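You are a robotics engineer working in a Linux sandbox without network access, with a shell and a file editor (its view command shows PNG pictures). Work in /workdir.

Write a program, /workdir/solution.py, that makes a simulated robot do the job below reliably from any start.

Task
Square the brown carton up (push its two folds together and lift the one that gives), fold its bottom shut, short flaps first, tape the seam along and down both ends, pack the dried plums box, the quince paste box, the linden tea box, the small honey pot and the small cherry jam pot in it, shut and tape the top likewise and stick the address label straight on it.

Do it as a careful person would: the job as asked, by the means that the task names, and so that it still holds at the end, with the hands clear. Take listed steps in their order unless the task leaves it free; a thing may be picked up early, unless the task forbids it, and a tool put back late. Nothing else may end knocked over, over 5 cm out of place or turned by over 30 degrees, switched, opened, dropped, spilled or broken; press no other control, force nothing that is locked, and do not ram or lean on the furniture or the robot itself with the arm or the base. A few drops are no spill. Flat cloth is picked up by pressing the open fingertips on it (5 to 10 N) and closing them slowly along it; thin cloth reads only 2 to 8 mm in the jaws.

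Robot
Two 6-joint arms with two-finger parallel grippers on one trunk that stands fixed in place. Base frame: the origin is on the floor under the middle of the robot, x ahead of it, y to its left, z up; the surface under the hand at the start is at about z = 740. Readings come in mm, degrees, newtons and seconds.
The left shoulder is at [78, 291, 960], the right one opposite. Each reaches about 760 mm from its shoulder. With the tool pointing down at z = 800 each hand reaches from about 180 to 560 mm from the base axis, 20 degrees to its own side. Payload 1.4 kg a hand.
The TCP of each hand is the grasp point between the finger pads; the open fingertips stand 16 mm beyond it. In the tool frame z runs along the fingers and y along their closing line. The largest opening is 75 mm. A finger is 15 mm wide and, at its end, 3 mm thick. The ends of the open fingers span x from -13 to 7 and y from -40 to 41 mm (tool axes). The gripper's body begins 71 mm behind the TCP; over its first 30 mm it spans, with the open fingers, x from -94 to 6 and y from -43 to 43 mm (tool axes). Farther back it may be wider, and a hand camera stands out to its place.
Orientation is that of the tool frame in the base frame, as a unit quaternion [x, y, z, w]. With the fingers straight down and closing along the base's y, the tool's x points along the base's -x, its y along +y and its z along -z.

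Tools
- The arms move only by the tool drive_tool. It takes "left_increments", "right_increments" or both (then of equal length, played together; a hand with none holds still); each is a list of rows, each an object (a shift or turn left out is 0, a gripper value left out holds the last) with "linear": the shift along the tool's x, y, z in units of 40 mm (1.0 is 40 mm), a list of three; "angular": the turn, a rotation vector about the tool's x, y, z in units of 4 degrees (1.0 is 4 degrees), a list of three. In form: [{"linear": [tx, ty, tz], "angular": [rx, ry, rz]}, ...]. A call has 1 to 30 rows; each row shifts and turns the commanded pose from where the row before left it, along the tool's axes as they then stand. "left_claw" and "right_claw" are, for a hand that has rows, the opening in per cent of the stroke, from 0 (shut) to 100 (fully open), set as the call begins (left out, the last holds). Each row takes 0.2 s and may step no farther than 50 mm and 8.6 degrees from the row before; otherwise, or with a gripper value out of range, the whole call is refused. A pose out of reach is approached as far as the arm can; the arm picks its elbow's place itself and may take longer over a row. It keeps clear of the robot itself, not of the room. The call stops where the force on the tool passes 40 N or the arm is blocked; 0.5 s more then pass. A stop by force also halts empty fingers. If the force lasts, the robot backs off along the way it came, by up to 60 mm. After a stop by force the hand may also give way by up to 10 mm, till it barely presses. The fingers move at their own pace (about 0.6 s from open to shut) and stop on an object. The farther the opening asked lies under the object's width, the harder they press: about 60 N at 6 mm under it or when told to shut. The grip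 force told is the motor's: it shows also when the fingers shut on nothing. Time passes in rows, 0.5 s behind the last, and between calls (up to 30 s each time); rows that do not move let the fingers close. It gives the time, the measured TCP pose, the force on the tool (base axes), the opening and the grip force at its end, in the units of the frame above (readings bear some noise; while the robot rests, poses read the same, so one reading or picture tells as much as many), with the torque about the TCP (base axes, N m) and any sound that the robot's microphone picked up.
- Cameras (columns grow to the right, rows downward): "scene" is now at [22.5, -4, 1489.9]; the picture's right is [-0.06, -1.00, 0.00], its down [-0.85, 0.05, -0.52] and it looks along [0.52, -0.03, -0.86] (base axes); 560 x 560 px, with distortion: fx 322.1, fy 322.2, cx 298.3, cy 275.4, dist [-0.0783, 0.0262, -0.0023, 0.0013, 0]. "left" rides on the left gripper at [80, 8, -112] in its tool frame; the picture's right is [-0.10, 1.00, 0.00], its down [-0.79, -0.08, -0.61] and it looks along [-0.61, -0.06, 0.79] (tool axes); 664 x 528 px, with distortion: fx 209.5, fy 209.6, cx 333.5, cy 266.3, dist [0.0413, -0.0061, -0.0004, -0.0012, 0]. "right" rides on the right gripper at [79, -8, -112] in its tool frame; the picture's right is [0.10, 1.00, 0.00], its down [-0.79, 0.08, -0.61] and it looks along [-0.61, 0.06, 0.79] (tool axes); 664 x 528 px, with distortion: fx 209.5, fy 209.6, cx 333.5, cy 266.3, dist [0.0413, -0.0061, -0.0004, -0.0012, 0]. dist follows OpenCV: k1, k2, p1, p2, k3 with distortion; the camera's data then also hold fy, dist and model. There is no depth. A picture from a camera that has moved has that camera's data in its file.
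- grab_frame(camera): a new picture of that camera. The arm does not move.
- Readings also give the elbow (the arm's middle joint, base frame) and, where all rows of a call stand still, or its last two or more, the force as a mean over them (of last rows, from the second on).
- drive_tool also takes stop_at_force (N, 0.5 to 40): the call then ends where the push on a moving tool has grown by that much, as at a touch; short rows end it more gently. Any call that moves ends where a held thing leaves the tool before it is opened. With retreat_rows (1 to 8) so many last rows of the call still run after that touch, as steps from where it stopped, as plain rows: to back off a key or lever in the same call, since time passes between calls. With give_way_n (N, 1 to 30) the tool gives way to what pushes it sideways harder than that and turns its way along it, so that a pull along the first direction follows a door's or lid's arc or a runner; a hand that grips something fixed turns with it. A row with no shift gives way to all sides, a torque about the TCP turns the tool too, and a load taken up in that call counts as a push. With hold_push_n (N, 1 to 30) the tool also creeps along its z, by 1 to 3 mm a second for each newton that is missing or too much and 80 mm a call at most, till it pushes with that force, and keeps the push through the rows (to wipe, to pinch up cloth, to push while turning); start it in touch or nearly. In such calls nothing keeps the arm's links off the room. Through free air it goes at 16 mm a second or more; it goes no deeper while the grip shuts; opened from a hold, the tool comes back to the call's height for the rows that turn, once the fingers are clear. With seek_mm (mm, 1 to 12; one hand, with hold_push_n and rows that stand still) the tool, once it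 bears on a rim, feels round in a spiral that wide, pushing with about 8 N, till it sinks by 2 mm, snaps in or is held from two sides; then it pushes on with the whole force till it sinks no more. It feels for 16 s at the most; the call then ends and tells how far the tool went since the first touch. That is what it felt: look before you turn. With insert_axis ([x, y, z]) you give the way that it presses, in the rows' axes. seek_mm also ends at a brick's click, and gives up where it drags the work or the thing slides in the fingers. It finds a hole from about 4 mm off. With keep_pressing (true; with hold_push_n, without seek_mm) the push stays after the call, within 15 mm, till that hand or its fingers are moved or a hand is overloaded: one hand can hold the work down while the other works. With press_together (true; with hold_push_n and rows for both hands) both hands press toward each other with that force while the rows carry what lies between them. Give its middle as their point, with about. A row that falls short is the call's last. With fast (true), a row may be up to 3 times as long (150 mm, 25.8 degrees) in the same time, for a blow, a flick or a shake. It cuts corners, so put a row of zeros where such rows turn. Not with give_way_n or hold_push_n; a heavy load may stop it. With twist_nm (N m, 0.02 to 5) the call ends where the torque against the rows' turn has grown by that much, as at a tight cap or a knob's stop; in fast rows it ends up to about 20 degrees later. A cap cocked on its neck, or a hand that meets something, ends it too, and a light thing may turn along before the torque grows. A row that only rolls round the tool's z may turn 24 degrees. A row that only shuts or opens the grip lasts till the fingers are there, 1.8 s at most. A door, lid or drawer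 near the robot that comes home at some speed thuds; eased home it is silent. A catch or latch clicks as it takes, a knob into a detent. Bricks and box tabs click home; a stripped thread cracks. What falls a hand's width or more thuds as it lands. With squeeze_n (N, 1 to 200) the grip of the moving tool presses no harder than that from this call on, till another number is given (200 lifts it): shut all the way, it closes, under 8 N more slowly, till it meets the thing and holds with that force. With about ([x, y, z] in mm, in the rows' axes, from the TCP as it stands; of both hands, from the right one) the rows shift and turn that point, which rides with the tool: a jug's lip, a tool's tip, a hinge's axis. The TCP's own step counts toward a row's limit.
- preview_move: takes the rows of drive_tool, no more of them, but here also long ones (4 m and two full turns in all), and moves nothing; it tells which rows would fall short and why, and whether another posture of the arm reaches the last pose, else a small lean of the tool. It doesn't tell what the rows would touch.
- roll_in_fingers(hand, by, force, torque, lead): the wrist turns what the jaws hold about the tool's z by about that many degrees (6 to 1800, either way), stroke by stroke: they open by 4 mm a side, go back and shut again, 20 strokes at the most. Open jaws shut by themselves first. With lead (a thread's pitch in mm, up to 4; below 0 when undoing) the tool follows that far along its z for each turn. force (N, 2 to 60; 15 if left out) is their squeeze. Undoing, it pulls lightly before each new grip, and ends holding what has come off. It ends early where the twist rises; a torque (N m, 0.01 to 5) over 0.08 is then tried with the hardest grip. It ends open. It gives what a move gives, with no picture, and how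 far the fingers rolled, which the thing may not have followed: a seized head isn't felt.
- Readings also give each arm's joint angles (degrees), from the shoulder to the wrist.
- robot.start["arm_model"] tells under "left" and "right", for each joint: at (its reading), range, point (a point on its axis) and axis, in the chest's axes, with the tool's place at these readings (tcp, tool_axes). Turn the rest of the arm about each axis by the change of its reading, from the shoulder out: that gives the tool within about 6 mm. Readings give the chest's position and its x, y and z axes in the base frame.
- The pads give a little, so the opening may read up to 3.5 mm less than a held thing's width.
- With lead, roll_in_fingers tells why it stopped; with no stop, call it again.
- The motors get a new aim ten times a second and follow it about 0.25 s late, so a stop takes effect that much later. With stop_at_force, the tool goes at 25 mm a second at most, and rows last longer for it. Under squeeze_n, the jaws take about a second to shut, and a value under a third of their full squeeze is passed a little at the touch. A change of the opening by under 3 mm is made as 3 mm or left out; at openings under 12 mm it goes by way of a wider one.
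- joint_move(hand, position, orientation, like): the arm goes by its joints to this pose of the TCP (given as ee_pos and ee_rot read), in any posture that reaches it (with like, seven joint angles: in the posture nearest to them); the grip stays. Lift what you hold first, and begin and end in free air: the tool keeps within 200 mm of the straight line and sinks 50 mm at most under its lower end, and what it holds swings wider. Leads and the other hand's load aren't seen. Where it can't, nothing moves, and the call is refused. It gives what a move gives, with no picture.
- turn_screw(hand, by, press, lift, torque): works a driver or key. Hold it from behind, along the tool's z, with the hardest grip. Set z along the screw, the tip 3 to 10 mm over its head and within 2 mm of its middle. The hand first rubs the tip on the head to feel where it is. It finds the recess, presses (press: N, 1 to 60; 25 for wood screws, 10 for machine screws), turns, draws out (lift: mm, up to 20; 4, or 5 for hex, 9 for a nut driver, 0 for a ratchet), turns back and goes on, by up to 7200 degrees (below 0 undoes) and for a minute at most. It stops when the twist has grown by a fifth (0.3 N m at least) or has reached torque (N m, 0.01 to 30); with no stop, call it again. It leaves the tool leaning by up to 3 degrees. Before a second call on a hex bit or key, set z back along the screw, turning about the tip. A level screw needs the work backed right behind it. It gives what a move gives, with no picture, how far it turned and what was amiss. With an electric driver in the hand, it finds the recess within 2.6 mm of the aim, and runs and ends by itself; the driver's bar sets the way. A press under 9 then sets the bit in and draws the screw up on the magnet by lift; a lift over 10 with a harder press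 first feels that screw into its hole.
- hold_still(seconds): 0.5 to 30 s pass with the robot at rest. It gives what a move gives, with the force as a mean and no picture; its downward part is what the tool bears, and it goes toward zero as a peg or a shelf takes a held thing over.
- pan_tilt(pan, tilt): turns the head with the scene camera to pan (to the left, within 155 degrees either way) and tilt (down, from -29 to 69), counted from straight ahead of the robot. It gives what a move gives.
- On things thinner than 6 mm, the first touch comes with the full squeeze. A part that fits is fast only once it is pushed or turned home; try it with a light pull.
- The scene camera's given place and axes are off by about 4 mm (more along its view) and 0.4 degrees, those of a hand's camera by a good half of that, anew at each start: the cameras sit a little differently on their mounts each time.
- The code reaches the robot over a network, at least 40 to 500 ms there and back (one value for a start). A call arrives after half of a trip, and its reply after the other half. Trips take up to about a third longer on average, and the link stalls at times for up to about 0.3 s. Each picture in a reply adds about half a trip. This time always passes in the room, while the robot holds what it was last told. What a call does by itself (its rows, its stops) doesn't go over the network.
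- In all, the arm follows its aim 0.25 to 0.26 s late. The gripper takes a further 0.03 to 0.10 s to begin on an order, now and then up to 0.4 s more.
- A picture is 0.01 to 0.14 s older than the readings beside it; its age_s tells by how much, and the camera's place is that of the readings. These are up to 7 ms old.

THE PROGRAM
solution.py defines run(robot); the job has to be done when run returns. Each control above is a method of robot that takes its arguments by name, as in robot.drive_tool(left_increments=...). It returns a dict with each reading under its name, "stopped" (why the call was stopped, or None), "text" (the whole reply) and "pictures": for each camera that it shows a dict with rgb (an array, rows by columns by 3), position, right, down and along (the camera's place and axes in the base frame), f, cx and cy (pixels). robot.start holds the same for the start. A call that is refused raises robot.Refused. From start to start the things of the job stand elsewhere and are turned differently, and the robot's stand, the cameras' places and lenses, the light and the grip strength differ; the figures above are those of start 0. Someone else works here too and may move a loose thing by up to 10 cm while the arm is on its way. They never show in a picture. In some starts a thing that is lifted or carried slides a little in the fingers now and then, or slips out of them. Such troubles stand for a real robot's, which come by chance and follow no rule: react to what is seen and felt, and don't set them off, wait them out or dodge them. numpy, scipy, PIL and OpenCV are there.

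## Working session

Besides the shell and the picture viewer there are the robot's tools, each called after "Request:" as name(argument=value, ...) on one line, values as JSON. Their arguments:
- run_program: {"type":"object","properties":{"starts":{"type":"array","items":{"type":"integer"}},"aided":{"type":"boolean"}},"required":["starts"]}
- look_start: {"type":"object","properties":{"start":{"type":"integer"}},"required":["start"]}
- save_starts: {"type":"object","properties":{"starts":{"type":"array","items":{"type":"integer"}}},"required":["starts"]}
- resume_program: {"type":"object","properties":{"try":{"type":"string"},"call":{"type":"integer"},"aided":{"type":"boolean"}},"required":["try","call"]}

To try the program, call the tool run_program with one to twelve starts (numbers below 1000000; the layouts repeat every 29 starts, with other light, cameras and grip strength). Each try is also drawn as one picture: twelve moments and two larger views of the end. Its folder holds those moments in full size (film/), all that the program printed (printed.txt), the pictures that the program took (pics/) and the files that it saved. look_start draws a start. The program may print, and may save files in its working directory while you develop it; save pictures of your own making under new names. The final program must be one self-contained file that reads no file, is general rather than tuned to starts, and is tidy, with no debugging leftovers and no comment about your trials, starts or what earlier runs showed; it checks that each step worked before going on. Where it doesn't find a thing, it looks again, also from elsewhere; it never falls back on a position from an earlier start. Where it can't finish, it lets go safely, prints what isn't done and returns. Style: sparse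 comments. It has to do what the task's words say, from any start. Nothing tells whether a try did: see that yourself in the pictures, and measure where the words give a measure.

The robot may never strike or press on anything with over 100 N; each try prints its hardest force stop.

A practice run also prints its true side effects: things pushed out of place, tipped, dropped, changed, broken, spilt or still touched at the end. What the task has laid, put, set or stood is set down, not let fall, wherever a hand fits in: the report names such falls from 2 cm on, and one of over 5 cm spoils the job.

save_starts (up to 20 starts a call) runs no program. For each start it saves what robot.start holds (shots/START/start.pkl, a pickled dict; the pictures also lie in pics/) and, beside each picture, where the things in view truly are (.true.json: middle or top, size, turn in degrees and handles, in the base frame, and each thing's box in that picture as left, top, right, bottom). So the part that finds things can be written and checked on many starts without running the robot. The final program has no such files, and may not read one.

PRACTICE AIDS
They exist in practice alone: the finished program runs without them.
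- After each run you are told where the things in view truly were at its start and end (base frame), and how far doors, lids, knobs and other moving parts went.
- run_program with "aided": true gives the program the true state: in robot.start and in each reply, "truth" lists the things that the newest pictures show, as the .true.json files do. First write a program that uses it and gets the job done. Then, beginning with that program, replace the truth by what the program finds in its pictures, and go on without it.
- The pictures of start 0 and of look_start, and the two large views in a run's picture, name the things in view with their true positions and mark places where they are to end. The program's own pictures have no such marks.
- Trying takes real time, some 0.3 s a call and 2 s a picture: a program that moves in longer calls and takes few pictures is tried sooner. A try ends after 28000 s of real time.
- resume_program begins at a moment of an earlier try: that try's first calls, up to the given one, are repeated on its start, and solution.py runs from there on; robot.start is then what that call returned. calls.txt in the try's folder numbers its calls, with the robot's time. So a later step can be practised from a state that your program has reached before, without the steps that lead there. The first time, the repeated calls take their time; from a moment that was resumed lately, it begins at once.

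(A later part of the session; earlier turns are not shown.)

```bash
cd /workdir && cat dev/rig.py
```

```text
"""dev wrapper round Mover: logging, truth, resume state, dry runs"""
import sys,pickle,glob,traceback; sys.path[:0]=['/workdir/src','/workdir/dev']
from c_stroke import *
np.set_printoptions(precision=1,suppress=True,linewidth=190)
LOG=open('log.txt','w')
def log(*a): print(*a,file=LOG,flush=True)
CAL={'left':([0.07,-0.24,1.23,-1.04,1.12,5.24],[-1.8,-1.9,0,-0.05,-0.39,0.03]),'right':([-0.16,-0.6,1.43,-1.2,0.25,6.6],[2.3,-1.5,-4,0.06,0.09,0.09])}
def P(x,y,z,yaw=0,pitch=0,roll=0): return frame([x,y,z],turn(Z,yaw)@turn(Y,-pitch)@DOWN@turn(Z,roll))
def tip(T,t=(0,0,15)): return T@frame(-np.array(t,float))
class Rig(Mover):
    dry=None; states=[]; truth={}
    def __init__(s,robot):
        real=robot.start
        if 'arm_model' not in real or 'left' not in real.get('pictures',{}): robot.start=pickle.load(open('/workdir/shots/12/start.pkl','rb'))
        super().__init__(robot); robot.start=s.reply=real; s.mem={}; s.n=0; s.k=0
        for h,a in s.arms.items():
            a.offset=np.array(CAL[h][0]); a.lens=nudge(a.lens,np.array(CAL[h][1])); a.read(real); a.reset()
        rec=s.dry[0] if s.dry else None
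        if real['time']>0 and not s.dry:
            for f in sorted(glob.glob('/workdir/runs/*/state.pkl'))[::-1]:
                r=[r for r in pickle.load(open(f,'rb')) if abs(r[0]-real['time'])<.06 and np.allclose(r[1],list(real['left_ee_pos'])+list(real['right_ee_pos']),atol=.5)]
                if r: rec=r[-1]; log('resumed',f); break
            else: raise Trouble('no state')
        if rec:
            arms,s.mem=pickle.loads(rec[2])
            for h in SIDES: vars(s.arms[h]).update(vars(arms[h]))
        s.blocks=s.mem.setdefault('blocks',s.blocks)
        s.world(real.get('truth') or [])
    def world(s,truth):
        for t in truth:
            if 'size' in t and 'centre' in t and not t['name'].startswith(('brown','address')) and not(t['name']=='red tape gun' and s.mem.get('held')):
                if t['name']!='leaflet': s.blocks[t['name']]=[block(frame(t['centre'],turn(Z,t['yaw'])),t['size'])]
        if s.mem.get('packed'): [s.blocks.pop(n,None) for n in SLOTS]
        s.blocks.setdefault('leaflet',[block(frame([790,-50,880]),[80,420,280])])
    def keep(s,r):
        if s.dry: return
        s.states.append((r['time'],list(r['left_ee_pos'])+list(r['right_ee_pos']),pickle.dumps((s.arms,s.mem)))); pickle.dump(s.states,open('state.pkl','wb'))
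    def take(s,r):
        s.n+=1
        if s.dry:
            for a in s.arms.values(): a.read_q=a.aim-a.offset; a.read_pose=a.forward(a.read_q)
            return r
        super().take(r); s.keep(r)
        extra=[l for l in r['text'].split('\n') if not l.startswith(('left_','right_','time','chest','head','left joints','right joints','stops so far')) and l]
        if extra and not(getattr(s,'mute',0) and all(e.startswith('heard') for e in extra)): log('   TEXT',*extra)
        if 'out of reach' in r['text']: raise Trouble('fell short')
        return r
    def drive(s,paths,leads=None,**k):
        n=max(map(len,paths.values())); B={}
        for a in s.arms.values():
            B[a]=a.balls(np.array(padded(paths.get(a,[a.aim]),n))-a.offset+np.array(padded((leads or {}).get(a,[a.lead]),n)))
        o=['%s self %.0f'%(a.side,d) for a in paths for d in[s.self_room(B[a]).min()] if d<0]
        d=ball_distance(*B.values()).min(); o+=['arms %.0f'%d]*int(d<30)
        for a in paths:
            b=a.balls(paths[a])
            o+=['%s %s %.0f'%(a.side,nm,d) for nm,bl in s.blocks.items() if nm not in('carton','table',*SLOTS) for d in [min(box_distance(b,*x).min() for x in bl)] if d<3]
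        if o: (print if s.dry else log)('WARN line',[f for f in traceback.extract_stack() if f.filename.endswith('solution.py')][-1].lineno,*o)
        ok=super().drive(paths,leads,**k)
        if not ok: s.keep(s.reply)
        return ok
    def grip(s,a,mm,**k):
        if s.dry: a.width=mm
        w=super().grip(a,mm,**k); log(a.side,'grip',w); return w
    def force(s,a):
        lag=a.sent_q-a.read_q-a.rub*DEADBAND*.7; M=np.degrees(a.jacobian(a.q)[1][:3].T/1000/STIFFNESS[:,None])/DEADBAND[:,None]
        return np.linalg.lstsq(M,lag/DEADBAND,rcond=None)[0]
    def rep(s,*arms):
        for a in arms: log('  ',a.side,'at',a.pose[:3,3],'err',gap(a.goal,a.pose),'F',s.force(a),'w',a.width)
    def wait(s,t): s.take(s.robot.hold_still(seconds=t))
    def look(s,c):
        g=s.robot.grab_frame(camera=c); p=g['pictures'][c]
        T=camera_pose(p) if c=='scene' else s.arms[c].pose@s.arms[c].lens
        if not s.dry: pickle.dump((c,p,T,{h:(a.pose,a.width) for h,a in s.arms.items()},g.get('truth')),open('shot%02d.pkl'%s.k,'wb'))
        s.k+=1; s.truth={t['name']:t for t in g.get('truth') or []}
        if not s.dry: s.world(s.truth.values()); s.keep(g if 'left_ee_pos' in g else dict(s.reply,time=g.get('time',-1)))
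        return p
    def box(s,cams=('scene',),guess=None):
        """true carton frame: origin mid box, x to right wall, y to front wall, z to top"""
        if s.dry:
            if guess is not None: s.mem['B']=guess
            B=s.mem['B']; s.a=s.mem['a']
        else:
            T={}
            for c in cams: s.look(c); T.update(s.truth)
            a=next((t['now'] for n,t in T.items() if n.endswith(('left wall','right wall'))),None) or next((180-t['now'] for n,t in T.items() if n.endswith('back wall')),90)
            c,n=np.cos(np.radians(a)),np.sin(np.radians(a)); k=153.
            mid={'front':np.array([0,k/2]),'back':np.array([k*c,k/2-k*n]),'left':np.array([-111.5+k*c/2,k/2-k*n/2]),'right':np.array([111.5+k*c/2,k/2-k*n/2])}
            P_,Q=[],[]; fl=s.mem.setdefault('flaps',{})
            for nm,t in T.items():
                w=nm.split()
                if nm=='brown carton': P_.append([0,k/2,0]); Q.append(t['centre'])
                elif nm=='brown carton inside': P_.append([0,0,-44.5]); Q.append(t['top'])
                elif nm.endswith('wall'): P_.append([*mid[w[2]],0]); Q.append(t['centre'])
                elif nm.endswith('flap'): P_.append([*mid[w[2]],(51 if w[2] in('front','back') else 47)*(1 if w[3]=='top' else -1)]); Q.append(t['pivot']); fl[w[2][0]+w[3][0]]=t['now']
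            P_,Q=np.array(P_),np.array(Q); R,res=Rotation.align_vectors(Q-Q.mean(0),P_-P_.mean(0)); R=R.as_matrix()
            B=frame(Q.mean(0)-R@P_.mean(0),R)
            log('#%d t=%.0f BOX a=%.1f'%(s.k-1,s.reply['time'],a),B[:3,3],'x',(B[:3,0]*100).round(),'z',(B[:3,2]*100).round(),'res %.1f'%(res/len(Q)**.5),' '.join('%s%s=%.0f'%(n.split()[2][0],n.split()[3][0],t['now']) for n,t in sorted(T.items()) if 'flap' in n and abs(t['now'])>1.5))
            s.a=s.mem['a']=a; s.mem['B']=B
        fl=s.mem.get('flaps',{}); ext=[51+76*max(max(np.cos(np.radians(fl.get(w+e,0))),0) for w in 'fblr') for e in 'bt']
        s.blocks['carton']=[block(B@frame([0,0,(ext[1]-ext[0])/2]),[227,157,sum(ext)])]
        if not s.dry: s.keep(dict(s.reply))
        return B
def mframe(B):
    y=B[:3,0]*np.sign(B[1,0]); return frame(B[:3,3],turn(Z,heading(y)-90))
def uframe(B):
    """standing carton: x along the seam toward the left, z up"""
    x=B[:3,0]*np.sign(B[1,0]); return frame(B[:3,3],turn(Z,heading(x)))
def describe(R): z=R[:,2]; return '(lean %.0f to %.0f, x to %.0f)'%(np.degrees(np.arccos(-z[2])),heading(z),heading(R[:,0]))
def flap_plan(b,arm,U,flap,marks,angles,pair=None,radius=55,along=0,wall=None):
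    keys=[]
    for m in marks:
        an={**angles,flap:m}
        if pair: an[pair]=m
        keys.append((apply(flap_frame(U,flap,m),[along,4+22*(m==0),radius+15*(m==0)]),panels(U,an)+([wall] if wall else [])))
    axes,sc=plan_stroke(b,arm,keys)
    (print if b.dry else log)(arm.side,flap,sc,*[describe(R) for R in axes])
    def path(A,out=0,N=0):
        F=[flap_frame(U,flap,a) for a in A]
        return arm,place_tool(blend(axes,marks,A),np.array([apply(f,[along,4+out,radius]) for f in F])),np.array([-f[:3,1] for f in F])*np.reshape(N,(-1,1))
    return path
HOME={'left':P(300,230,1030,0,10),'right':P(300,-230,1030,0,10)}
def home(b,*arms):
    for a in arms or b.arms.values(): b.travel(a,HOME[a.side])
def pinch_fold(b,flap,U,U2,U3,an,N=8,tq=250,top=76,hold=False):
    L=b.left; w=L.width; L.width=4; rest=.6*(top-7)+3
    st=[(flap_frame(U2,flap,m),0,panels(U2,{**an,flap:m})) for m in np.linspace(0,top,4)]
    st=[(flap_frame(U,flap,0),50,[]),(flap_frame(U,flap,0),0,[])]+st+[(flap_frame(U3,flap,rest),k,[]) for k in(0,50)]
    s,a,h=best_hold(b,[L],flap_holds(flap),st); L.width=w
    (print if b.dry else log)('%.0f'%s,h[:3,3],h[:3,2]*100,h[:3,0]*100)
    at=lambda m,U=U2:flap_frame(U,flap,m)@h
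    b.grip(L,36); b.travel(L,at(0,U)@frame([0,0,-50]),margin=10); b.slide(L,at(0,U)); b.settle(L); b.grip(L,0)
    b.slide(L,frame([0,0,2])@at(0,U),frame([0,0,2])@at(0),at(0),mm=8); b.box(guess=U2)
    def W(m):
        F=flap_frame(U2,flap,m); f=-Z*N; ax=np.cross(F[:3,1],F[:3,2])
        return np.r_[f,np.cross(F[:3,3]-at(m)[:3,3],f)+ax*tq]
    def fold(m0,m): A=np.linspace(m0,m,int(abs(m-m0)/3)+2)[1:]; b.push((L,[at(x) for x in A],[W(x) for x in A]))
    if hold:
        R=b.right; V=uframe(b.mem['B']); s,H=bar_hold(b,V,flap,an); (print if b.dry else log)('bar %.0f'%s); bar=lambda x,z:V@frame([x,0,z])@H
        b.grip(R,0); b.travel(R,bar(-25,100),margin=8); b.slide(R,bar(0,45)); b.settle(R); Hs=np.arange(40,-1,-4)
        b.push((R,[bar(0,z) for z in Hs],np.outer(np.interp(Hs,[0,35],[5,0]),-Z))); b.box(); b.rep(R)
    fold(0,36); b.box()
    if hold: b.slide(R,bar(0,45),bar(-25,100)); home(b,R); b.box()
    fold(36,top); b.box()
    b.push((L,[at(x) for x in np.linspace(top,rest,8)])); b.slide(L,at(rest,U3),mm=8); b.grip(L,36); b.slide(L,at(rest,U3)@frame([0,0,-50])); an[flap]=rest-3
    return uframe(b.box(guess=U3))
ROLLER=np.array([206,-33,0.])
GRIP=frame([12,0,-3],turn(Y,-35)@DOWN)
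BACK=frame([25,0,-3],turn(Y,-20)@DOWN@turn(Z,180))
GUN=np.vstack([chain([-72,0,0],[40,0,0],17,5),*[[[100+28*np.cos(t),26+28*np.sin(t),0,30]] for t in np.arange(0,6.2,.9)],*[chain([150,-15,z],[200,-25,z],19,3) for z in(-12,12)]])
def pickgun(b,G,hold,a=None):
    a=a or b.right; T=G@hold; b.grip(a,60); b.travel(a,T@frame([0,0,-60])); b.slide(a,T,mm=8); b.settle(a); b.grip(a,0)
    b.blocks.pop('red tape gun',None); b.mem['held']=1; b.mem['hold']=hold
    a.weight=4.5; a.middle=apply(inverse(hold),[76,14,5]); a.load=np.c_[apply(inverse(hold),GUN[:,:3]),GUN[:,3]]
    b.slide(a,frame([0,0,20])@T,mm=4); b.slide(a,frame([0,0,120])@T)
def gunat(U,s,h,th):
    """roller axis at s along the seam, h over the carton's middle; travels toward +x"""
    return U@frame([s,0,h],np.c_[-Z,-X,Y]@turn(Z,-th))@frame(-ROLLER)
def roof(U,along,h,lean=30,flip=1):
    return U@tip(frame([along,0,HALF[2]+2+h],turn(Y,lean)@pointing(-Z,Y*flip)),TIP)
def seam(d):
    """roller axis (s,h) and inward normal at distance d along the tape's way; d=0 at the first edge's start of rounding"""
    a,t,r=HALF[0]+1.8,HALF[2]+1.8,12; q=r*np.pi/2
    if d<0: ang,p=0,(-a,t+d)
    elif d<q: ang,p=d/r,(-a,t)
    elif d<q+2*a: ang,p=np.pi/2,(d-q-a,t)
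    elif d<2*q+2*a: ang,p=(d-2*a)/r,(a,t)
    else: ang,p=np.pi,(a,t-(d-2*q-2*a))
    n=np.array([np.cos(ang),0,-np.sin(ang)]); return np.array([p[0],0,p[1]])-r*n,n
def roll(b,U,D,th,N,out=0,pull=0,**k):
    R=b.right; hold=b.mem['hold']; D,th,N,out=np.broadcast_arrays(np.atleast_1d(D),th,N,out); Ts,Ws=[],[]
    for d,t,f,o in zip(D,th,N,out):
        p,n=seam(d); p=p-o*n; T=gunat(U,p[0],p[2],t)@hold; F=U[:3,:3]@(n*f+np.cross(n,Y)*pull)
        Ts.append(T); Ws.append(np.r_[F,np.cross(apply(U,p)-T[:3,3],F)])
    return b.follow(R,Ts,np.array(Ws),apply(inverse(hold),ROLLER),[U[:3,:3]@seam(d)[1] if f>0 else None for d,f in zip(D,N)],**k)
def gunlog(b,U):
    R=b.right; G=R.pose@inverse(b.mem['hold']); t=b.truth.get('red tape gun')
    log('   roller',apply(inverse(U),apply(G,ROLLER)),'true-est',U[:3,:3].T@(t['centre']-apply(G,[66.7,17.7,0])) if t else None,'F',-U[:3,:3].T@(b.reply['right_ft_force']+Z*R.weight),'bias',R.bias,[n for n in b.truth if 'tape' in n and 'gun' not in n])
def fine(b,U,D,th,N,out=0,step=1,**k):
    D,th,N,out=np.broadcast_arrays(np.atleast_1d(D),th,N,out); o=[]; b.mute=True
    for i in range(0,len(D),step):
        s=slice(i,i+step); ok=roll(b,U,D[s],th[s],N[s],out[s],step=step,**k)
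        p=apply(inverse(U),apply(b.right.pose@inverse(b.mem['hold']),ROLLER))
        h=[l[7:] for l in b.reply['text'].split('\n') if l.startswith('heard')]
        o.append('%.0f/%.1f:(%.0f,%.1f)%s'%(D[s][-1],N[s][-1],p[0],p[2],'*'+h[0].upper() if h else ''))
        if not ok: o.append('STOP'); break
    b.mute=False; log(' '.join(o))
Q=12*np.pi/2; END=2*Q+2*(HALF[0]+1.8)
def corner(b,U,d0,d1,th0,th1,N=4,step=3):
    """release at d0, round the edge in the air, press again at d1"""
    fine(b,U,[d0]*2,th0,[1.5,0],[0,1.5],step=2)
    D=np.linspace(d0,d1,10)[1:]; fine(b,U,D,np.linspace(th0,th1,10)[1:],0,[3,4,4,4,4,4,4,3,2],step=3)
    fine(b,U,[d1]*5,th1,[0,0,1,2.5,N],[2,.5,0,0,0],step=1)
def viewpose(b,a,cam,target,ups=(25,32,18)):
    d=unit(np.array(target,float)-cam); Ts=[]
    for up in ups:
        v=np.array([0,-np.sin(np.radians(up)),np.cos(np.radians(up))]); R0=Rotation.align_vectors([d],[v])[0].as_matrix()
        Ts+=[frame(cam,turn(d,r)@R0)@inverse(a.lens) for r in range(0,360,10)]
    q,r=a.joints(np.array(Ts)); sc=np.minimum(np.minimum(r*1.5,b.room(a,q)+5),25)
    (print if b.dry else log)('view %.0f'%sc.max()); return Ts[sc.argmax()]
def probe(b,arm,way,step=9,most=6):
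    """moves along way until the hand stays behind; returns the pose there"""
    start=arm.goal; off=way@(arm.pose[:3,3]-start[:3,3]); at=0
    for _ in range(most):
        b.slide(arm,frame(way*(at+step))@start,mm=3)
        now=way@(arm.pose[:3,3]-start[:3,3])-off
        if now-at<step*.4: return arm.pose
        at=now
    raise Trouble('nothing felt')
def steady_pose(b,arm,U,others,points,lean=62):
    A=ATTITUDES[-ATTITUDES[:,2,2]>np.cos(np.radians(lean))]
    T=np.concatenate([place_tool(A,apply(U,p)) for p in points]); q,r=arm.joints(T); T,q,r=T[r>6],q[r>6],r[r>6]; bl=arm.balls(q)
    ok=(bl[:,LINK_BALLS:,2]-bl[:,LINK_BALLS:,3]).min(1)>T[0,2,3]-22
    low=(bl[:,LINK_BALLS:,2]-bl[:,LINK_BALLS:,3]).min(1)-apply(U,points[0])[2]
    c=np.min([ball_distance(bl,o[None])-25 for o in others]+[b.self_room(bl)+10,r*1.5,np.full(len(r),35)],0)+8*-T[:,2,2]-99*(low<-5)
    k=c.argmax(); (print if b.dry else log)('steady %.0f'%c[k],apply(inverse(U),apply(T[k],TIP)),describe(T[k][:3,:3])); return T[k]
def tape(b,U,T1=5,T2=-50):
    L,R=b.left,b.right; hold=b.mem['hold']; x=U[:3,0]
    g=lambda d,th,out:gunat(U,*(seam(d)[0]-out*seam(d)[1])[[0,2]],th)@hold
    at=lambda T:apply(inverse(U),apply(T@inverse(hold),ROLLER))
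    b.travel(R,g(Q+25,T1,16),margin=5); b.settle(R)
    dh=0 if b.dry else at(probe(b,R,-Z))[2]-seam(Q+25)[0][2]-.7
    U=U@frame([0,0,dh]); b.slide(R,g(Q+25,T1,16),g(Q/2,T1,20),g(-10,T1,16),g(-48,T1,16),mm=8); b.settle(R)
    ds=0 if b.dry else at(probe(b,R,x))[0]-seam(-48)[0][0]+.7
    U=U@frame([ds,0,0]); log('felt',ds,dh)
    fine(b,U,-48,T1,[1,2.5,4],step=3); fine(b,U,np.linspace(-45,-10,12),T1,4,step=3)
    corner(b,U,-10,Q+8,T1,T1)
    fine(b,U,np.arange(Q+13,125,5),T1,6,step=4); b.box()
    b.push((L,[L.goal]*4,np.outer([12,8,4,0],-Z))); b.slide(L,frame([0,0,40])@L.goal)
    b.travel(L,P(400,330,1080,20,20),ignore=['carton']); b.grip(L,0)
    D=np.linspace(125,END-Q-9,24); fine(b,U,D,np.interp(D,[130,D[-1]],[T1,T2]),6,step=4); fine(b,U,D[-1],T2,[3,1],step=2); b.box()
    if not b.dry: dh=at(R.pose)[2]+1-seam(D[-1])[0][2]; U=U@frame([0,0,dh]); log('dh',dh)
    T=steady_pose(b,L,U,R.balls(R.solve([g(d,T2,0) for d in(D[-1],END,END+45)])),[[s,-52,52.5] for s in(-40,10,60)])
    b.travel(L,frame([0,0,25])@T,margin=5); b.settle(L); b.slide(L,T,mm=5); b.push((L,[T]*4,np.outer([3,6,9,12],-Z))); b.box()
    corner(b,U,D[-1],END+15,T2,T2)
    fine(b,U,np.linspace(END+18,END+45,10),T2,4,step=2); b.box()
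    fine(b,U,END+45,T2,[3,2,1,0],step=2); fine(b,U,END+45,T2,0,np.arange(4,30,5),step=3)
    b.push((L,[T]*4,np.outer([9,6,3,0],-Z))); b.slide(L,frame([0,0,40])@T); b.travel(L,P(400,330,1080,20,20),ignore=['carton']); b.box()
def putgun(b,G):
    a=b.right; T=G@b.mem['hold']; b.travel(a,frame([0,0,70])@T); b.settle(a); b.slide(a,frame([0,0,8])@T,frame([0,0,-2])@T,mm=5)
    a.weight=0; b.push((a,[T]*3)); b.grip(a,60); a.load=np.zeros((0,4)); b.mem['held']=0; b.slide(a,T@frame([0,0,-70])); b.mem['G']=G
def gunframe(b,G):
    t=b.truth.get('red tape gun') if not b.dry else None
    return frame(t['centre'],turn(Z,t['yaw']))@frame([-66.7,-17.7,0]) if t else G
def shut(b,U):
    L=b.left; b.grip(L,75); r=lambda h:roof(U,60,h,28,-1)
    b.travel(L,r(80),margin=8); b.settle(L)
    H=np.arange(75,-1,-5); b.push((L,[r(h) for h in H],np.outer(np.interp(H,[0,45,55],[20,6,0]),-Z))); L.busy=True
    return uframe(b.box())
def pivots(b,U,p,lifts):
    o=[]
    for a in (b.left,b.right):
        s=SIGN[a.side]; pt=apply(U,[s*113.5,*p]); slab=block(U@frame([0,0,30]),[227,300,300])
        axes,sc=plan_stroke(b,a,[(pt+Z*h,[slab]) for h in lifts]); (print if b.dry else log)(a.side,sc,describe(axes[0]),describe(axes[-1]))
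        o.append((a,pt,axes[0],-s*U[:3,0]))
    def go(H,out,N,**k):
        H,out,N=np.broadcast_arrays(np.atleast_1d(H),out,N)
        return b.push(*[(a,place_tool(np.array([R]*len(H)),pt+np.outer(H,Z)-np.outer(out,n)),np.outer(N,n)) for a,pt,R,n in o],**k)
    for a,pt,R,n in o: b.grip(a,0); b.travel(a,place_tool(R[None],pt-n*25)[0],margin=5); b.settle(a)
    return go
def tumble(b,B,two,axis,spin,goal,closed=True,N=8,w=74):
    """turns the carton a quarter turn about a level axis; goal=(x,y,change of heading)"""
    one=b.other(two); corn=np.array(list(itertools.product((-113.5,113.5),(-78,78),(-52 if closed else -126,126))))
    h0=heading(axis); M0=frame(apply(B,[0,0,8*closed]),turn(Z,h0)); pts=apply(inverse(M0)@B,corn); half=113.5 if abs(axis@B[:3,0])>.7 else 78.3
    def at(t,lift=0):
        R=turn(Z,h0+t*goal[2])@turn(X,spin*t)
        return frame([*(M0[:2,3]+t*(np.array(goal[:2])-M0[:2,3])),740-(pts@R[2]).min()+lift],R)
    slab=lambda M:[block(M,[2*half,360,360])]
    holds=np.array([frame([half,0,0],turn(X,ph)@turn(Y,90-cone)@DOWN@turn(Z,fl))@frame([-(6 if fl==0 else -8),0,-14.5]) for ph in range(-180,180,10) for cone in(10,20,30,40,50) for fl in(0,180)])
    b.grip(two,w); b.grip(one,0)
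    st=[(at(0),25,[])]+[(at(t,8),0,slab(at(t,8))) for t in(0,.25,.5,.75,1)]+[(at(1),25,[])]
    s,_,H=best_hold(b,[two],holds,st,point=np.array([0,0,15.]),excuse=48)
    pr=lambda M,o=0:apply(M,[-half-o,0,0]); marks=[0,.5,1]
    axes,sc=plan_stroke(b,one,[(pr(at(t),o),slab(at(t))) for t,o in((0,16),(0,0),(.5,0),(1,0),(1,16))]); axes=axes[[0,2,4]]
    (print if b.dry else log)('two %.0f'%s,describe((at(0)@H)[:3,:3]),describe((at(1)@H)[:3,:3]),'one',sc,describe(axes[0]),describe(axes[-1]))
    TL=lambda t,l,o:at(t,l)@frame([o,0,0])@H
    TR=lambda t,l,o:place_tool(blend(axes,marks,[t]),pr(at(t,l),o))[0]
    def go(t,l,o,n,**k):
        A=np.array(np.broadcast_arrays(np.atleast_1d(t),l,o,n)).T; F=np.array([at(a[0])[:3,0]*a[3] for a in A])
        return b.push((two,[TL(*a[:3]) for a in A],-F),(one,[TR(*a[:3]) for a in A],F),**k)
    for a,T in((two,TL),(one,TR)): b.travel(a,T(0,0,16),margin=5); b.settle(a)
    def chk(t,l=0): B2=b.box(); log('    off',gap(at(t,l)@inverse(M0)@B,B2)); b.rep(two,one)
    go(0,0,np.linspace(12,0,4),0); go(0,0,0,np.linspace(0,N,5)[1:]); chk(0)
    ts=np.linspace(0,1,21)[1:]; go(ts[:10],np.interp(ts[:10],[0,.15],[0,6]),0,N); chk(.5,6)
    go(ts[10:],np.interp(ts[10:],[.85,1],[6,-2]),0,N); chk(1)
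    go(1,0,0,np.linspace(N,0,5)[1:]); go(1,0,np.linspace(4,16,4),0)
    if b.dry: b.mem['B']=at(1)@inverse(M0)@B
    return b.box()
def vhold(corner,psi,skew,flip,dip,w):
    c=np.array([113.5*corner[0],78.3*corner[1],0]); n=unit([-corner[0],-corner[1],0]); out=[]
    for p,s,f,d in zip(*np.broadcast_arrays(np.atleast_1d(psi),skew,flip,dip)):
        z=turn(Z,p)@n; A=pointing(z,np.cross(Z,z))@turn(Z,s); y=A[:,1]
        mid=c+np.array([-corner[0]*abs(y[0]),-corner[1]*abs(y[1]),0])*w/2
        A=A@turn(Y,d)@turn(Z,f); out.append(frame(mid,A)@frame([1,0,-14]))
    return np.array(out)
def turn_over(b,U,goal,spin=180,N=7,w=62,top=938,dz=0):
    k=1 if heading(U[:3,0])<90 else -1; d=unit([113.5,78.3*k,0]); top=top if spin else U[2,3]+4; zs=[U[2,3],top,792.5 if spin else U[2,3]]; corner={b.left:(1,k),b.right:(-1,-k)}; pick={}; sg=1 if spin else -1
    def at(t,z):
        M=frame([*(U[:2,3]+t*(np.array(goal[:2])-U[:2,3])),z],turn(Z,t*goal[2])@U[:3,:3]@turn(d,spin*t)); return M
    G=np.array(list(itertools.product((-20,-10,0,10,20),(-20,-10,0,10,20),(0,180),(0,10,20,30,40),(10,20,30,40))),float)
    pose=lambda a,G,t,z,o:at(t,z)@frame([0,0,dz])@vhold(corner[a],G[:,0],G[:,1],G[:,2],G[:,3]*(1-t)-sg*G[:,4]*t,w)@frame([0,0,-o])
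    keys=[(0,zs[0],45),(0,zs[0],0)]+[(t,top,0) for t in np.linspace(0,1,7)]+[(1,zs[2],0),(1,zs[2],45)]
    for a in corner:
        b.grip(a,w); q,r=a.joints(np.array([pose(a,G,*k) for k in keys])); S=np.minimum(22,r.min(0)*1.5)-99*(np.abs(np.diff(q,axis=0)).max((0,2))>70)
        good=np.flatnonzero(S>0); ex=np.r_[np.zeros(LINK_BALLS),99.*(np.linalg.norm(hand_balls(w)[:,[0,2]]-[0,15],axis=1)<24)]
        for row,(t,z,o) in zip(q[:,good],keys):
            bl=a.balls(row); S[good]=np.min([S[good],b.room(a,row,0,['carton'],alone=True)+5,(box_distance(bl,at(t,z)@frame([0,0,-37 if U[2,3]>830 else 37]),np.array([113.5,78.3,89]))+ex).min(-1)+12],0)
        k=(S-np.abs(G[:,:2]).sum(1)*.15-G[:,3:].sum(1)*.03).argmax(); pick[a]=G[k:k+1]; (print if b.dry else log)(a.side,S[k],G[k])
    def go(t,z,o,n,**k):
        A=np.array(np.broadcast_arrays(np.atleast_1d(t),z,o,n)).T; F=np.array([at(r[0],0)[:3,:3]@d*r[3] for r in A])
        return b.push(*[(a,[pose(a,pick[a],*r[:3])[0] for r in A],-F*SIGN[a.side]) for a in corner],**k)
    for a in corner: b.travel(a,pose(a,pick[a],0,zs[0],45)[0],margin=5); b.settle(a)
    B=b.mem['B']
    def chk(t,z): B2=b.box(); log('    off',gap(at(t,z)@inverse(U)@B,B2)); b.rep(*corner)
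    go(0,zs[0],np.linspace(38,0,7),0); go(0,zs[0],0,np.linspace(0,N,5)[1:]); chk(0,zs[0])
    go(0,np.linspace(zs[0],top,9)[1:],0,N); chk(0,top)
    for t0 in(0,1/3,2/3): go(t0+np.linspace(0,1/3,11)[1:],top,0,N); chk(t0+1/3,top)
    go(1,np.linspace(top,zs[2]-2,16)[1:],0,N); chk(1,zs[2])
    go(1,zs[2],0,np.linspace(N,0,5)[1:]); go(1,zs[2],np.linspace(5,45,6),0)
    if b.dry: b.mem['B']=at(1,zs[2])@inverse(U)@B
    return b.box()
SLOTS={'dried plums box':(-25,30,0,18),'linden tea box':(-26,-27,0,20),'small honey pot':(28,30,0,0),'small cherry jam pot':(28,-27,0,0),'quince paste box':(-20,24,40,0)}
def item(b,name):
    t=b.mem.setdefault('items',{}); 
    if not b.dry:
        for c in('scene','left','right'):
            b.look(c)
            if name in b.truth: t[name]=b.truth[name]; break
    t=t.get(name) or {x['name']:x for x in __import__('json').load(open('/workdir/shots/12/pics/000_scene.true.json'))['things']}.get(name) or dict(centre=[563,-473,761],yaw=0,size=[52,52,43])
    return frame(t['centre'],turn(Z,t['yaw'])),np.array(t['size'])
def pack(b,U,name,N=15):
    a=b.left if 'box' in name else b.right; I,size=item(b,name); x,y,z,off=SLOTS[name]; y=y*np.sign(U[0,1]); out=turn(Z,180*(x<0)); h=size[2]
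    grip=np.array([-off,0,h/2-14]); yaws=(0,180) if 'box' in name else range(0,360,15)
    cand=[(yaw,lam) for yaw in yaws for lam in range(0,26,4)]
    holds=np.array([frame(axes=turn(Z,yaw))@tip(frame(grip,turn(Y,-lam)@DOWN),TIP) for yaw,lam in cand])
    b.blocks.pop(name,None); b.grip(a,75)
    s,_,H=best_hold(b,[a],holds,[(I,0,[]),(I,50,[]),(frame([0,0,60])@I,0,[])],ignore=(),penalty=np.array([abs(l-10)*.3 for _,l in cand]))
    (print if b.dry else log)(name,size,'%.0f'%s,describe((I@H)[:3,:3])); T=I@H
    b.blocks[name]=[block(I,size)]; b.travel(a,T@frame([0,0,-50]),margin=10); b.settle(a); b.slide(a,T,mm=8); b.settle(a); w=b.grip(a,0,squeeze_n=N); b.wait(.5); log('w',a.width,b.reply[a.side+'_finger_force']); b.blocks.pop(name)
    if b.dry: a.width=size[1]
    a.load=np.array([[*apply(inverse(H),[k,0,0]),32] for k in(-18,0,18)]); b.slide(a,frame([0,0,60])@T)
    R=turn(X,10*np.sign(y))@out@turn(Y,-12)@DOWN
    at=lambda x,y,z:U@tip(frame([x,y,z],R),TIP); z0=-45.3+z+h-14+12
    hi=lambda z:U@tip(frame([x*.6,y*.4,z],turn(Y,-7)@out@turn(Y,-20)@DOWN if 0 else turn(X,-6*np.sign(U[0,1])*-1)@out@turn(Y,-20)@DOWN),TIP)
    b.travel(a,hi(124+h),margin=8); b.settle(a); b.slide(a,at(x*.4,y*.6,z0+60),at(x,y,z0+15),at(x,y,z0),mm=8); b.settle(a,times=2); b.rep(a)
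    b.look('scene'); log('   held',apply(inverse(U),b.truth[name]['centre']) if name in b.truth else None)
    b.grip(a,size[1]+8,squeeze_n=200); a.load=np.zeros((0,4)); b.slide(a,at(x,y*.9,z0+15),at(x*.4,y*.5,z0+60),hi(150))
    b.travel(a,HOME[a.side]); U2=U if b.dry else b.box()
    log('   in',*[(n.split()[1],apply(inverse(U),t['centre']),t.get('tilt')) for n,t in b.truth.items() if n in SLOTS and abs(t['centre'][1])<130])
    for n in SLOTS:
        if n in b.truth and abs(b.truth[n]['centre'][1])<130: b.blocks.pop(n,None)
def short_flaps(b,U,tops):
    L,R=b.left,b.right; an={f:0 for f in SHORT_FLAPS+LONG_FLAPS}
    b.grip(L,0); b.grip(R,0); marks=[0,30,60,90,115,135]; x=U[:3,0]
    ps=[flap_plan(b,a,U,(s,0),marks,an,(-s,0),wall=screen(U[:3,3],x)) for a,s in((L,1),(R,-1))]
    for p in ps: a,T,_=p([0],30); b.travel(a,T[0])
    b.push(*[(p([0])[0],line(p([0],30)[1][0],p([0],0)[1][0],6)) for p in ps]); b.box()
    for A in(np.arange(3,46,3),np.arange(48,91,3),np.arange(93,136,3)):
        b.push(*[p(np.minimum(A,t),0,np.interp(A,[0,45],[.5,2])) for p,t in zip(ps,tops)])
    b.push(*[p([t]*3,0,5) for p,t in zip(ps,tops)]); b.box(); b.rep(L,R)
    b.push(*[p(np.linspace(t,50,16),5,0) for p,t in zip(ps,tops)])
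    b.push(*[(a,line(a.goal,frame(Z*50+x*SIGN[a.side]*30)@a.goal)) for a in(L,R)]); home(b); return uframe(b.box())
def carry(b,U,U2,an):
    best=None
    for a in b.arms.values(): a.width,a.w0=20,a.width
    for flap in LONG_FLAPS:
        holds=np.array([frame([al,0,52],turn(Y,sl)@pointing(-Z,Y*f)) for al in(-50,0,50) for sl in range(-45,46,15) for f in(1,-1)])
        st=[(flap_frame(u,flap,an[flap]),k,panels(u,an)) for u in(U,U2) for k in(0,45)]
        r=best_hold(b,[b.left,b.right],holds,st,excuse=60,penalty=np.abs(holds[:,0,3])*.02)
        if best is None or r[0]>best[0]: best=(*r,flap)
    for a in b.arms.values(): a.width=a.w0
    s,a,h,flap=best; (print if b.dry else log)('carry %.0f'%s,a.side,flap,h[:3,3],h[:3,2]*100)
    at=lambda U:flap_frame(U,flap,an[flap])@h
    b.grip(a,36); b.travel(a,at(U)@frame([0,0,-45]),margin=10); b.slide(a,at(U)); b.settle(a); b.grip(a,0)
    b.slide(a,frame([0,0,2])@at(U),frame([0,0,2])@at(U2),at(U2),mm=8); b.rep(a); b.grip(a,36); b.slide(a,at(U2)@frame([0,0,-45])); home(b,a)
    return uframe(b.box(guess=U2))
def bar_hold(b,U,flap,an):
    R=b.right; w=R.width; R.width=0
    holds=np.array([frame([62,-16*flap[1],47],turn(Z,yw)@turn(X,s)@turn(Y,-52.5)@DOWN@turn(Z,180))@frame([8,0,-14]) for s in range(-40,41,5) for yw in(-10,0,10)])
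    bl=[p for i,p in enumerate(panels(U,{**an,flap:30})) if i>3 or i%2==0]
    s,_,H=best_hold(b,[R],holds,[(U,0,bl),(U@frame([0,0,45]),0,bl),(U@frame([-25,0,100]),0,[])],excuse=0); R.width=w
    return s,H
```

```bash
cd /workdir && cat dev/steps.py && cat dev/rig0.py
```

```text
from rig0 import *
def tip(T,t=(0,0,15)): return T@frame(-np.array(t,float))
def kframe(b):
    t={x['name']:x for x in b.robot.start['truth']}['brown carton']
    return frame([*t['centre'][:2],740],turn(Z,t['yaw']+90))
def box(b,cams=('scene',)):
    """true carton frame: origin mid box, x to right wall, y to front wall, z to top"""
    T={}
    if getattr(b,'dry',0) and 'B' in b.mem: b.a=b.mem['a']; return b.mem['B']
    if getattr(b,'dry',0) and 'K' in b.mem: b.a=60; return b.mem['K']@frame([0,0,75],np.c_[-Y,-Z,X])
    for c in cams: b.look(c); T.update(b.truth)
    a=next(t['now'] for n,t in T.items() if n.endswith(('left wall','right wall'))) if any(n.endswith(('left wall','right wall')) for n in T) else 90
    c,s=np.cos(np.radians(a)),np.sin(np.radians(a)); k=146.5+3.5*c
    mid={'front':np.array([0,73.25]),'back':np.array([k*c,73.25-k*s]),'left':np.array([-108.25+k*c/2,73.25-k*s/2]),'right':np.array([108.25+k*c/2,73.25-k*s/2])}
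    P_,Q=[],[]
    for n,t in T.items():
        w=n.split()
        if n=='brown carton': P_.append([0,73.25,0]); Q.append(t['centre'])
        elif n=='brown carton inside': P_.append([0,-3,-45]); Q.append(t['top'])
        elif n.endswith('wall'): P_.append([*mid[w[2]],0]); Q.append(t['centre'])
        elif n.endswith('flap'): P_.append([*mid[w[2]],(51 if w[2] in('front','back') else 47)*(1 if w[3]=='top' else -1)]); Q.append(t['pivot'])
    P_,Q=np.array(P_),np.array(Q); R,res=Rotation.align_vectors(Q-Q.mean(0),P_-P_.mean(0)); R=R.as_matrix()
    B=frame(Q.mean(0)-R@P_.mean(0),R)
    log(b.n,'  BOX a=%.1f'%a,B[:3,3],'x',(B[:3,0]*100).round(),'z',(B[:3,2]*100).round(),'res %.1f'%(res/len(Q)**.5),' '.join('%s_%s=%.0f'%(n.split()[2][:2],n.split()[3][0],t['now']) for n,t in sorted(T.items()) if 'flap' in n and abs(t['now'])>1.5))
    b.a=b.mem['a']=a; b.mem['B']=B; return B
def kfrom(B): return frame([*apply(B,[0,73.25,0])[:2],740],turn(Z,heading(B[:3,0])+90))
def drag(b,h,K,K2,N=6):
    at=lambda K,z=0:tip(K@frame([0,-50,10+z],turn(Y,-20)@DOWN))
    b.jgo(h,at(K,100)); b.go(h,at(K,8),at(K),mm=12)
    k=h[0].upper(); P_=lambda p,F:b.push(**{k:p,'F'+k:F})
    P_([at(K)]*3,np.outer([.4,.7,1],-Z*N))
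    d=unit(K2[:3,3]-K[:3,3]); P_(line(at(K),at(K2),6),-Z*N+d*N*.4); P_([at(K2)]*2,-Z*N*.5); P_(line(at(K2),at(K2,100),15),0)
def sqL(K,a,out=0,z=0): return K@tip(frame([0,113+out,z-2+np.interp(a,[60,115],[0,2])],turn(X,-np.interp(a,[0,60,120],[30,30,58]))@DOWN))
def sqR(K,a,out=0,z=0):
    t=np.radians(a); R=turn(X,np.interp(a,[8,30,90],[6,6,-18]))@turn(Y,-np.interp(a,[10,70],[0,20]))@DOWN
    return K@tip(frame([0,-110-150*np.cos(t)-out,150*np.sin(t)+6+z],R),(0,6,15-np.interp(a,[2,60],[12,10])))
def sqF(K,a):
    t=np.radians(a); d=np.array([0,220+150*np.cos(t),-150*np.sin(t)]); F=np.interp(a,[8,17,30,45,60,90],[22,15,8.5,5.5,4.2,3.2])
    return K[:3,:3]@(unit(d)*F-Z*np.interp(a,[20,60,90],[0,1.2,6]))
def sqgo(b,K,A,D=-Z*4):
    F=np.array([sqF(K,a) for a in A])
    b.push([sqL(K,a) for a in A],[sqR(K,a) for a in A],D-F*[1,1,0],F)
def square(b,K):
    up=frame([0,0,90]); D=-Z*4; t=np.linspace(0,1,6)[1:]; y=K[:3,1]
    b.grip('left',0); b.grip('right',0)
    b.jgo('left',up@sqL(K,2,6)); b.jgo('right',up@sqR(K,2,12))
    b.go('left',sqL(K,2,6,15),sqL(K,2,6,2)); b.go('right',sqR(K,2,12,15),sqR(K,2,12,2))
    b.push(L=[sqL(K,2,6)]*3,FL=np.outer([.4,.7,1],D))
    b.push([sqL(K,2,6-6*s) for s in t],[sqR(K,2,12-12*s) for s in t],D,0)
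    F=np.outer(np.linspace(0,22,11)[1:],y)
    b.push([sqL(K,2)]*10,[sqR(K,2)]*10,D-F,F)
    sqgo(b,K,np.arange(3,10.1,1)); box(b)
    sqgo(b,K,np.arange(11,30.1,1.5)); box(b)
    sqgo(b,K,np.arange(32,60.1,2)); box(b)
ROLLER=np.array([206,-33,0.])
def gframe(b):
    t={x['name']:x for x in b.robot.start['truth']}['red tape gun']
    return frame(t['centre'],turn(Z,t['yaw']))@frame([-66.7,-17.7,0])
GRIP=frame([12,0,-3],turn(Y,-35)@DOWN)
def pickgun(b,G,GRIP=GRIP):
    T=G@GRIP; a=b.right
    b.jgo('right',frame([0,0,110])@T); b.go('right',T@frame([0,0,-50]),T,mm=12,rest=4); b.grip('right',0)
    a.weight=4.2; a.middle=apply(inverse(GRIP),[100,10,0])
    b.go('right',frame([0,0,20])@T,mm=4); b.go('right',frame([0,0,200])@T,rest=5)
def gunpose(p,th,out=-90,GRIP=GRIP):
    z=level(out); return frame(p,np.c_[-Z,np.cross(z,-Z),z]@turn(Z,-th))@frame(-ROLLER)@GRIP
BACK=frame([25,0,-3],turn(Y,-20)@DOWN@turn(Z,180))
def park(b,G2,GRIP=GRIP):
    a=b.right; T=G2@GRIP
    b.go('right',frame([0,0,100])@T,mm=12); b.go('right',frame([0,0,10])@T,frame([0,0,-3])@T,mm=6); a.weight=0; b.push(R=[T]*3)
    b.grip('right',100); b.go('right',frame([0,0,170])@T); b.mem['G']=G2
def vR(K,a,w=36,back=0):
    t=np.radians(a); lean=np.interp(a,[50,100,175],[40,35,4]); l=np.radians(lean)
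    d2=w*np.sin(l)/np.sin(t); d1=w*np.cos(l)+d2*np.cos(t)      # along right wall, along top
    c=np.array([0,-108-148*np.cos(t),148*np.sin(t)+4]); inner=c+[0,d1,0]
    return K@frame(inner,turn(X,lean)@turn(Y,-15)@DOWN)@frame([0,-w/2,-15-back])
def oR(K,a,d=128,out=0):
    t=np.radians(a); u=np.array([0,-np.cos(t),np.sin(t)]); n=np.array([0,-np.sin(t),-np.cos(t)])
    R=turn(X,np.interp(a,[90,110,150,175],[18,35,25,10]))@turn(Y,-20)@DOWN
    return K@tip(frame(np.array([0,-110,2])+u*d+n*(2+out),R)), K[:3,:3]@u, K[:3,:3]@n
def mframe(B):
    y=B[:3,0]*np.sign(B[1,0]); return frame(B[:3,3],turn(Z,heading(y)-90))
def palm(M,h,g,out=0,beta=50):
    s=SIGN[h]; d=turn(Y,-g)@-Z; z=np.cos(np.radians(beta))*d-s*np.sin(np.radians(beta))*Y
    x=-s*np.cos(np.radians(beta))*Y-np.sin(np.radians(beta))*d
    return M@tip(frame([0,s*(110+out),0],np.c_[x,np.cross(z,x),z]),(6,0,15))
def flip(b,M,M2,g0=60,g1=-30,N=6,top=905):
    for h in SIDES:
        b.free(h); b.grip(h,85); b.jgo(h,frame([0,0,70])@palm(M,h,g0,50)); b.go(h,palm(M,h,g0,50),palm(M,h,g0,10))
    def mv(Ms,gs,outs,Ns,**k):
        n=max(np.size(gs),np.size(outs),np.size(Ns),len(Ms)); Ms=Ms*(n//len(Ms)); gs,outs,Ns=[np.broadcast_to(v,n) for v in(gs,outs,Ns)]
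        F=np.array([m[:3,1]*f for m,f in zip(Ms,Ns)])
        b.push(*[[palm(m,h,g,o) for m,g,o in zip(Ms,gs,outs)] for h in SIDES],-F,F,**k)
    mv([M],g0,np.linspace(10,0,5),0); mv([M],g0,0,np.linspace(0,N,6)); box(b)
    U=frame([0,0,top-M[2,3]])@M; U2=frame([0,0,top-M2[2,3]])@M2
    mv(line(M,U,10),g0,0,N); box(b)
    mv([nudge(U,gap(U,U2)*t) for t in np.linspace(0,1,24)],np.linspace(g0,g1,24),0,N); box(b)
    mv(line(U2,M2,6),g1,0,N); box(b); mv([M2],g1,0,np.linspace(N,0,4)); mv([M2],g1,np.linspace(0,60,8),0)
import sys; sys.path[:0]=['/workdir/src','/workdir/dev']
from a_core import *
import pickle
np.set_printoptions(precision=1,suppress=True,linewidth=190)
LOG=open('log.txt','w') if __name__!='__main__' else None
def log(*a): print(*a,file=LOG,flush=True)
CAL={'left':([0.07,-0.24,1.23,-1.04,1.12,5.24],[-1.8,-1.9,0,-0.05,-0.39,0.03]),'right':([-0.16,-0.6,1.43,-1.2,0.25,6.6],[2.3,-1.5,-4,0.06,0.09,0.09])}
class Rig:
    def __init__(s,robot):
        s.robot=robot; s.last=robot.start; s.n=0; s.shots=[]
        if 'arm_model' not in robot.start or 'left' not in robot.start.get('pictures',{}):
            st=pickle.load(open('/workdir/shots/12/start.pkl','rb'))
        else: st=robot.start
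        s.arms={h:Arm(st,h) for h in SIDES}
        for h,a in s.arms.items():
            a.offset=np.array(CAL[h][0]); m=np.array(CAL[h][1]); a.lens=nudge(a.lens,m); a.read(robot.start); a.reset()
        s.mem={}
        if robot.start['time']>0:
            import glob
            for f in sorted(glob.glob('/workdir/runs/*/state.pkl'))[::-1]:
                rec=[r for r in pickle.load(open(f,'rb')) if abs(r[0]-robot.start['time'])<.06 and np.allclose(r[1],list(robot.start['left_ee_pos'])+list(robot.start['right_ee_pos']),atol=.5)]
                if rec: s.arms,s.mem=pickle.loads(rec[-1][2]); log('resumed',f); break
            else: raise Trouble('no state')
        s.left,s.right=s.arms['left'],s.arms['right']
    states=[]
    def keep(s,r):
        s.states.append((r['time'],list(r['left_ee_pos'])+list(r['right_ee_pos']),pickle.dumps((s.arms,s.mem)))); pickle.dump(s.states,open('state.pkl','wb'))
    def take(s,r):
        s.last=r; s.n+=1
        for a in s.arms.values(): a.read(r)
        s.keep(r)
        return r
    def drive(s,paths,leads={},rest=2,**kw):
        n=max(len(p) for p in paths.values())+rest; rows={}
        s.check(paths,leads,n)
        for h,p in paths.items():
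            a=s.arms[h]; l=list(leads.get(h,[a.lead]*len(p)))
            rows[h]=a.rows(list(p)+[p[-1]]*(n-len(p)),l+[l[-1]]*(n-len(l)))
        flat={h:[] for h in paths}
        for i in range(n):
            m=max(len(r[i]) for r in rows.values())
            for h in paths: flat[h]+=rows[h][i]+[{}]*(m-len(rows[h][i]))
        n=len(flat[h]); k=int(np.ceil(n/np.ceil(n/30)))
        for i in range(0,n,k):
            r=s.take(s.robot.drive_tool(**{h+'_increments':f[i:i+k] for h,f in flat.items()},**kw))
            extra=[l for l in r['text'].split('\n') if not l.startswith(('left_','right_','time','chest','head','left joints','right joints','stops so far')) and l]
            if extra: log('   TEXT',*extra)
            if 'out of reach' in r['text']: raise Trouble('fell short')
            if r['stopped']:
                log('   STOPPED',r['stopped'])
                for h in paths: s.arms[h].reset()
                return False
        return True
    def check(s,paths,leads,n):
        B={}
        for h,a in s.arms.items():
            p=list(paths.get(h,[a.aim])); l=list(leads.get(h,[a.lead]*len(p))); p=[q-a.offset+d for q,d in zip(p,l)]
            B[h]=arm_balls(a,[a.forward(q) for q in p+[p[-1]]*(n-len(p))],a.width)
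        nh=len(hand_balls(0)); o=[]
        for h in paths:
            d=box_distance(B[h][:,:nh],*PLATE).min(); o+=['%s plate %.0f'%(h,d)]*int(d<30)
            d=ball_distance(B[h][:,:nh],B[h][:,nh:nh+5]).min(); o+=['%s own %.0f'%(h,d)]*int(d<15)
        d=ball_distance(B['left'],B['right']).min(); o+=['arms %.0f'%d]*int(d<30)
        if o:
            import traceback; f=[f for f in traceback.extract_stack() if f.filename.endswith('solution.py')][-1]
            (print if getattr(s,'dry',0) else log)('WARN line',f.lineno,*o)
    def go(s,h,*poses,mm=15,deg=None,rest=2,quiet=False,**kw):
        a=s.arms[h]; p=a.solve(route([a.goal,*poses],mm,deg))
        if p is None: q,r=a.joints(route([a.goal,*poses],mm,deg)); raise Trouble('out of reach %s %s row %d/%d q %s'%(h,poses[-1][:3,3],r.argmin(),len(r),q[r.argmin()]))
        ok=s.drive({h:p},rest=rest,**kw)
        if not(quiet or s.quiet): s.rep(h)
        return ok
    def both(s,L,R,rest=2,**kw):
        ps={h:s.arms[h].solve(p) for h,p in(('left',L),('right',R))}
        for h in SIDES:
            if ps[h] is None: raise Trouble('out of reach '+h)
        ok=s.drive(ps,rest=rest,**kw); s.rep('left'); s.rep('right'); return ok
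    def push(s,L=None,R=None,FL=None,FR=None,rest=2,at={},**kw):
        ps={};ls={}
        for h,p,F in(('left',L,FL),('right',R,FR)):
            if p is None: continue
            a=s.arms[h]; ps[h]=a.solve(p)
            if ps[h] is None: q,r=a.joints(p); raise Trouble('out of reach %s row %d/%d q %s at %s'%(h,r.argmin(),len(r),q[r.argmin()],p[r.argmin()][:3,3]))
            F=np.broadcast_to(np.zeros(3) if F is None else F,(len(p),3))
            ls[h]=[a.give(q,f,at.get(h,(0,0,0))) for q,f in zip(ps[h],F)]
        ok=s.drive(ps,ls,rest=rest,**kw)
        for h in ps: s.quiet or s.rep(h)
        return ok
    def jgo(s,h,pose,deg=5,**kw):
        a=s.arms[h]; q=a.solve(pose)
        if q is None: raise Trouble('out of reach %s %s'%(h,pose[:3,3]))
        n=int(np.abs(q-a.aim).max()/deg)+1
        s.drive({h:list(np.linspace(a.aim,q,n+1)[1:])},**kw); s.rep(h)
    def rep(s,h):
        a=s.arms[h]; log(s.n,h,'at',a.pose[:3,3],'err',gap(a.goal,a.pose),'F',s.force(h),'w',a.width,*(['lag',a.sent_q-a.read_q,'q',a.q.round()] if s.verbose else []))
    verbose=False; quiet=False
    def force(s,h):
        a=s.arms[h]; lag=a.sent_q-a.read_q-a.rub*DEADBAND*.7; Jm=a.jacobian(a.q)[1][:3].T/1000
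        M=np.degrees(Jm/STIFFNESS[:,None])/DEADBAND[:,None]
        return np.linalg.lstsq(M,lag/DEADBAND,rcond=None)[0]
    def free(s,h): s.arms[h].lead=np.zeros(6)
    def grip(s,h,pct,**kw):
        if getattr(s,'dry',0): s.arms[h].width=pct*.75
        s.take(s.robot.drive_tool(**{h+'_increments':[{}],h+'_claw':pct},**kw)); log(s.n,h,'grip',s.arms[h].width,s.last[h+'_finger_force'])
    def settle(s,h,n=2):
        a=s.arms[h]
        for i in range(n):
            e=a.aim-a.q
            move=abs(e)>.15; a.rub=np.where(move,np.sign(e),a.rub)
            lag=a.sent_q-a.read_q; was=np.sign(lag-a.lead)
            lead=a.lead+np.where(move&(was==np.sign(e)),e,0)
            s.drive({h:[a.aim]},{h:[lead]},rest=1)
        s.rep(h)
    def look(s,c):
        g=s.robot.grab_frame(camera=c); s.n+=1; p=g['pictures'][c]
        T=camera_pose(p) if c=='scene' else s.arms[c].pose@s.arms[c].lens
        s.shots.append((c,p,T,{h:(a.pose,a.width) for h,a in s.arms.items()},g.get('truth')))
        pickle.dump(s.shots[-1],open('shot%02d.pkl'%(len(s.shots)-1),'wb'))
        s.truth={t['name']:t for t in g.get('truth') or []}
        return p
    def carton(s):
        s.look('scene'); o=[]
        for n,t in s.truth.items():
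            if (n.endswith('left wall') or n.endswith('right wall') or 'flap' in n and abs(t['now'])>1.5): o.append('%s=%.0f'%(''.join(w[0] for w in n.split()[2:]) if 'wall' in n else n.split()[2][:2]+'_'+n.split()[3][0],t['now']))
            if n=='brown carton': o.append('C %s yaw %s tilt %s'%(t['centre'],t['yaw'],t['tilt']))
            if n=='brown carton inside': o.append('I %s'%(t['top']))
        log('   shot',len(s.shots)-1,' '.join(o))
def P(x,y,z,yaw=0,pitch=0,roll=0):
    """yaw: heading of the lean; pitch: lean of the fingers from straight down toward that heading; roll about the fingers"""
    return frame([x,y,z],turn(Z,yaw)@turn(Y,-pitch)@DOWN@turn(Z,roll))
def viewpose(a,cam,target,ok=lambda T:True):
    best=None
    d=unit(np.array(target,float)-cam)
    for up in(25,32,18,38):
        v=np.array([0,-np.sin(np.radians(up)),np.cos(np.radians(up))])
        R0=Rotation.align_vectors([d],[v])[0].as_matrix()
        for r in range(0,360,10):
            T=frame(cam,turn(d,r)@R0)@inverse(a.lens); q=a.solve(T)
            if q is None or not ok(T): continue
            sc=np.abs((q-[0,35,85,30,90,0])*[0,.3,.3,.5,1,.5]).sum()-T[2,3]*.5
            if best is None or sc<best[0]: best=(sc,T)
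        if best: return best[1]
    raise Trouble('no view')
```

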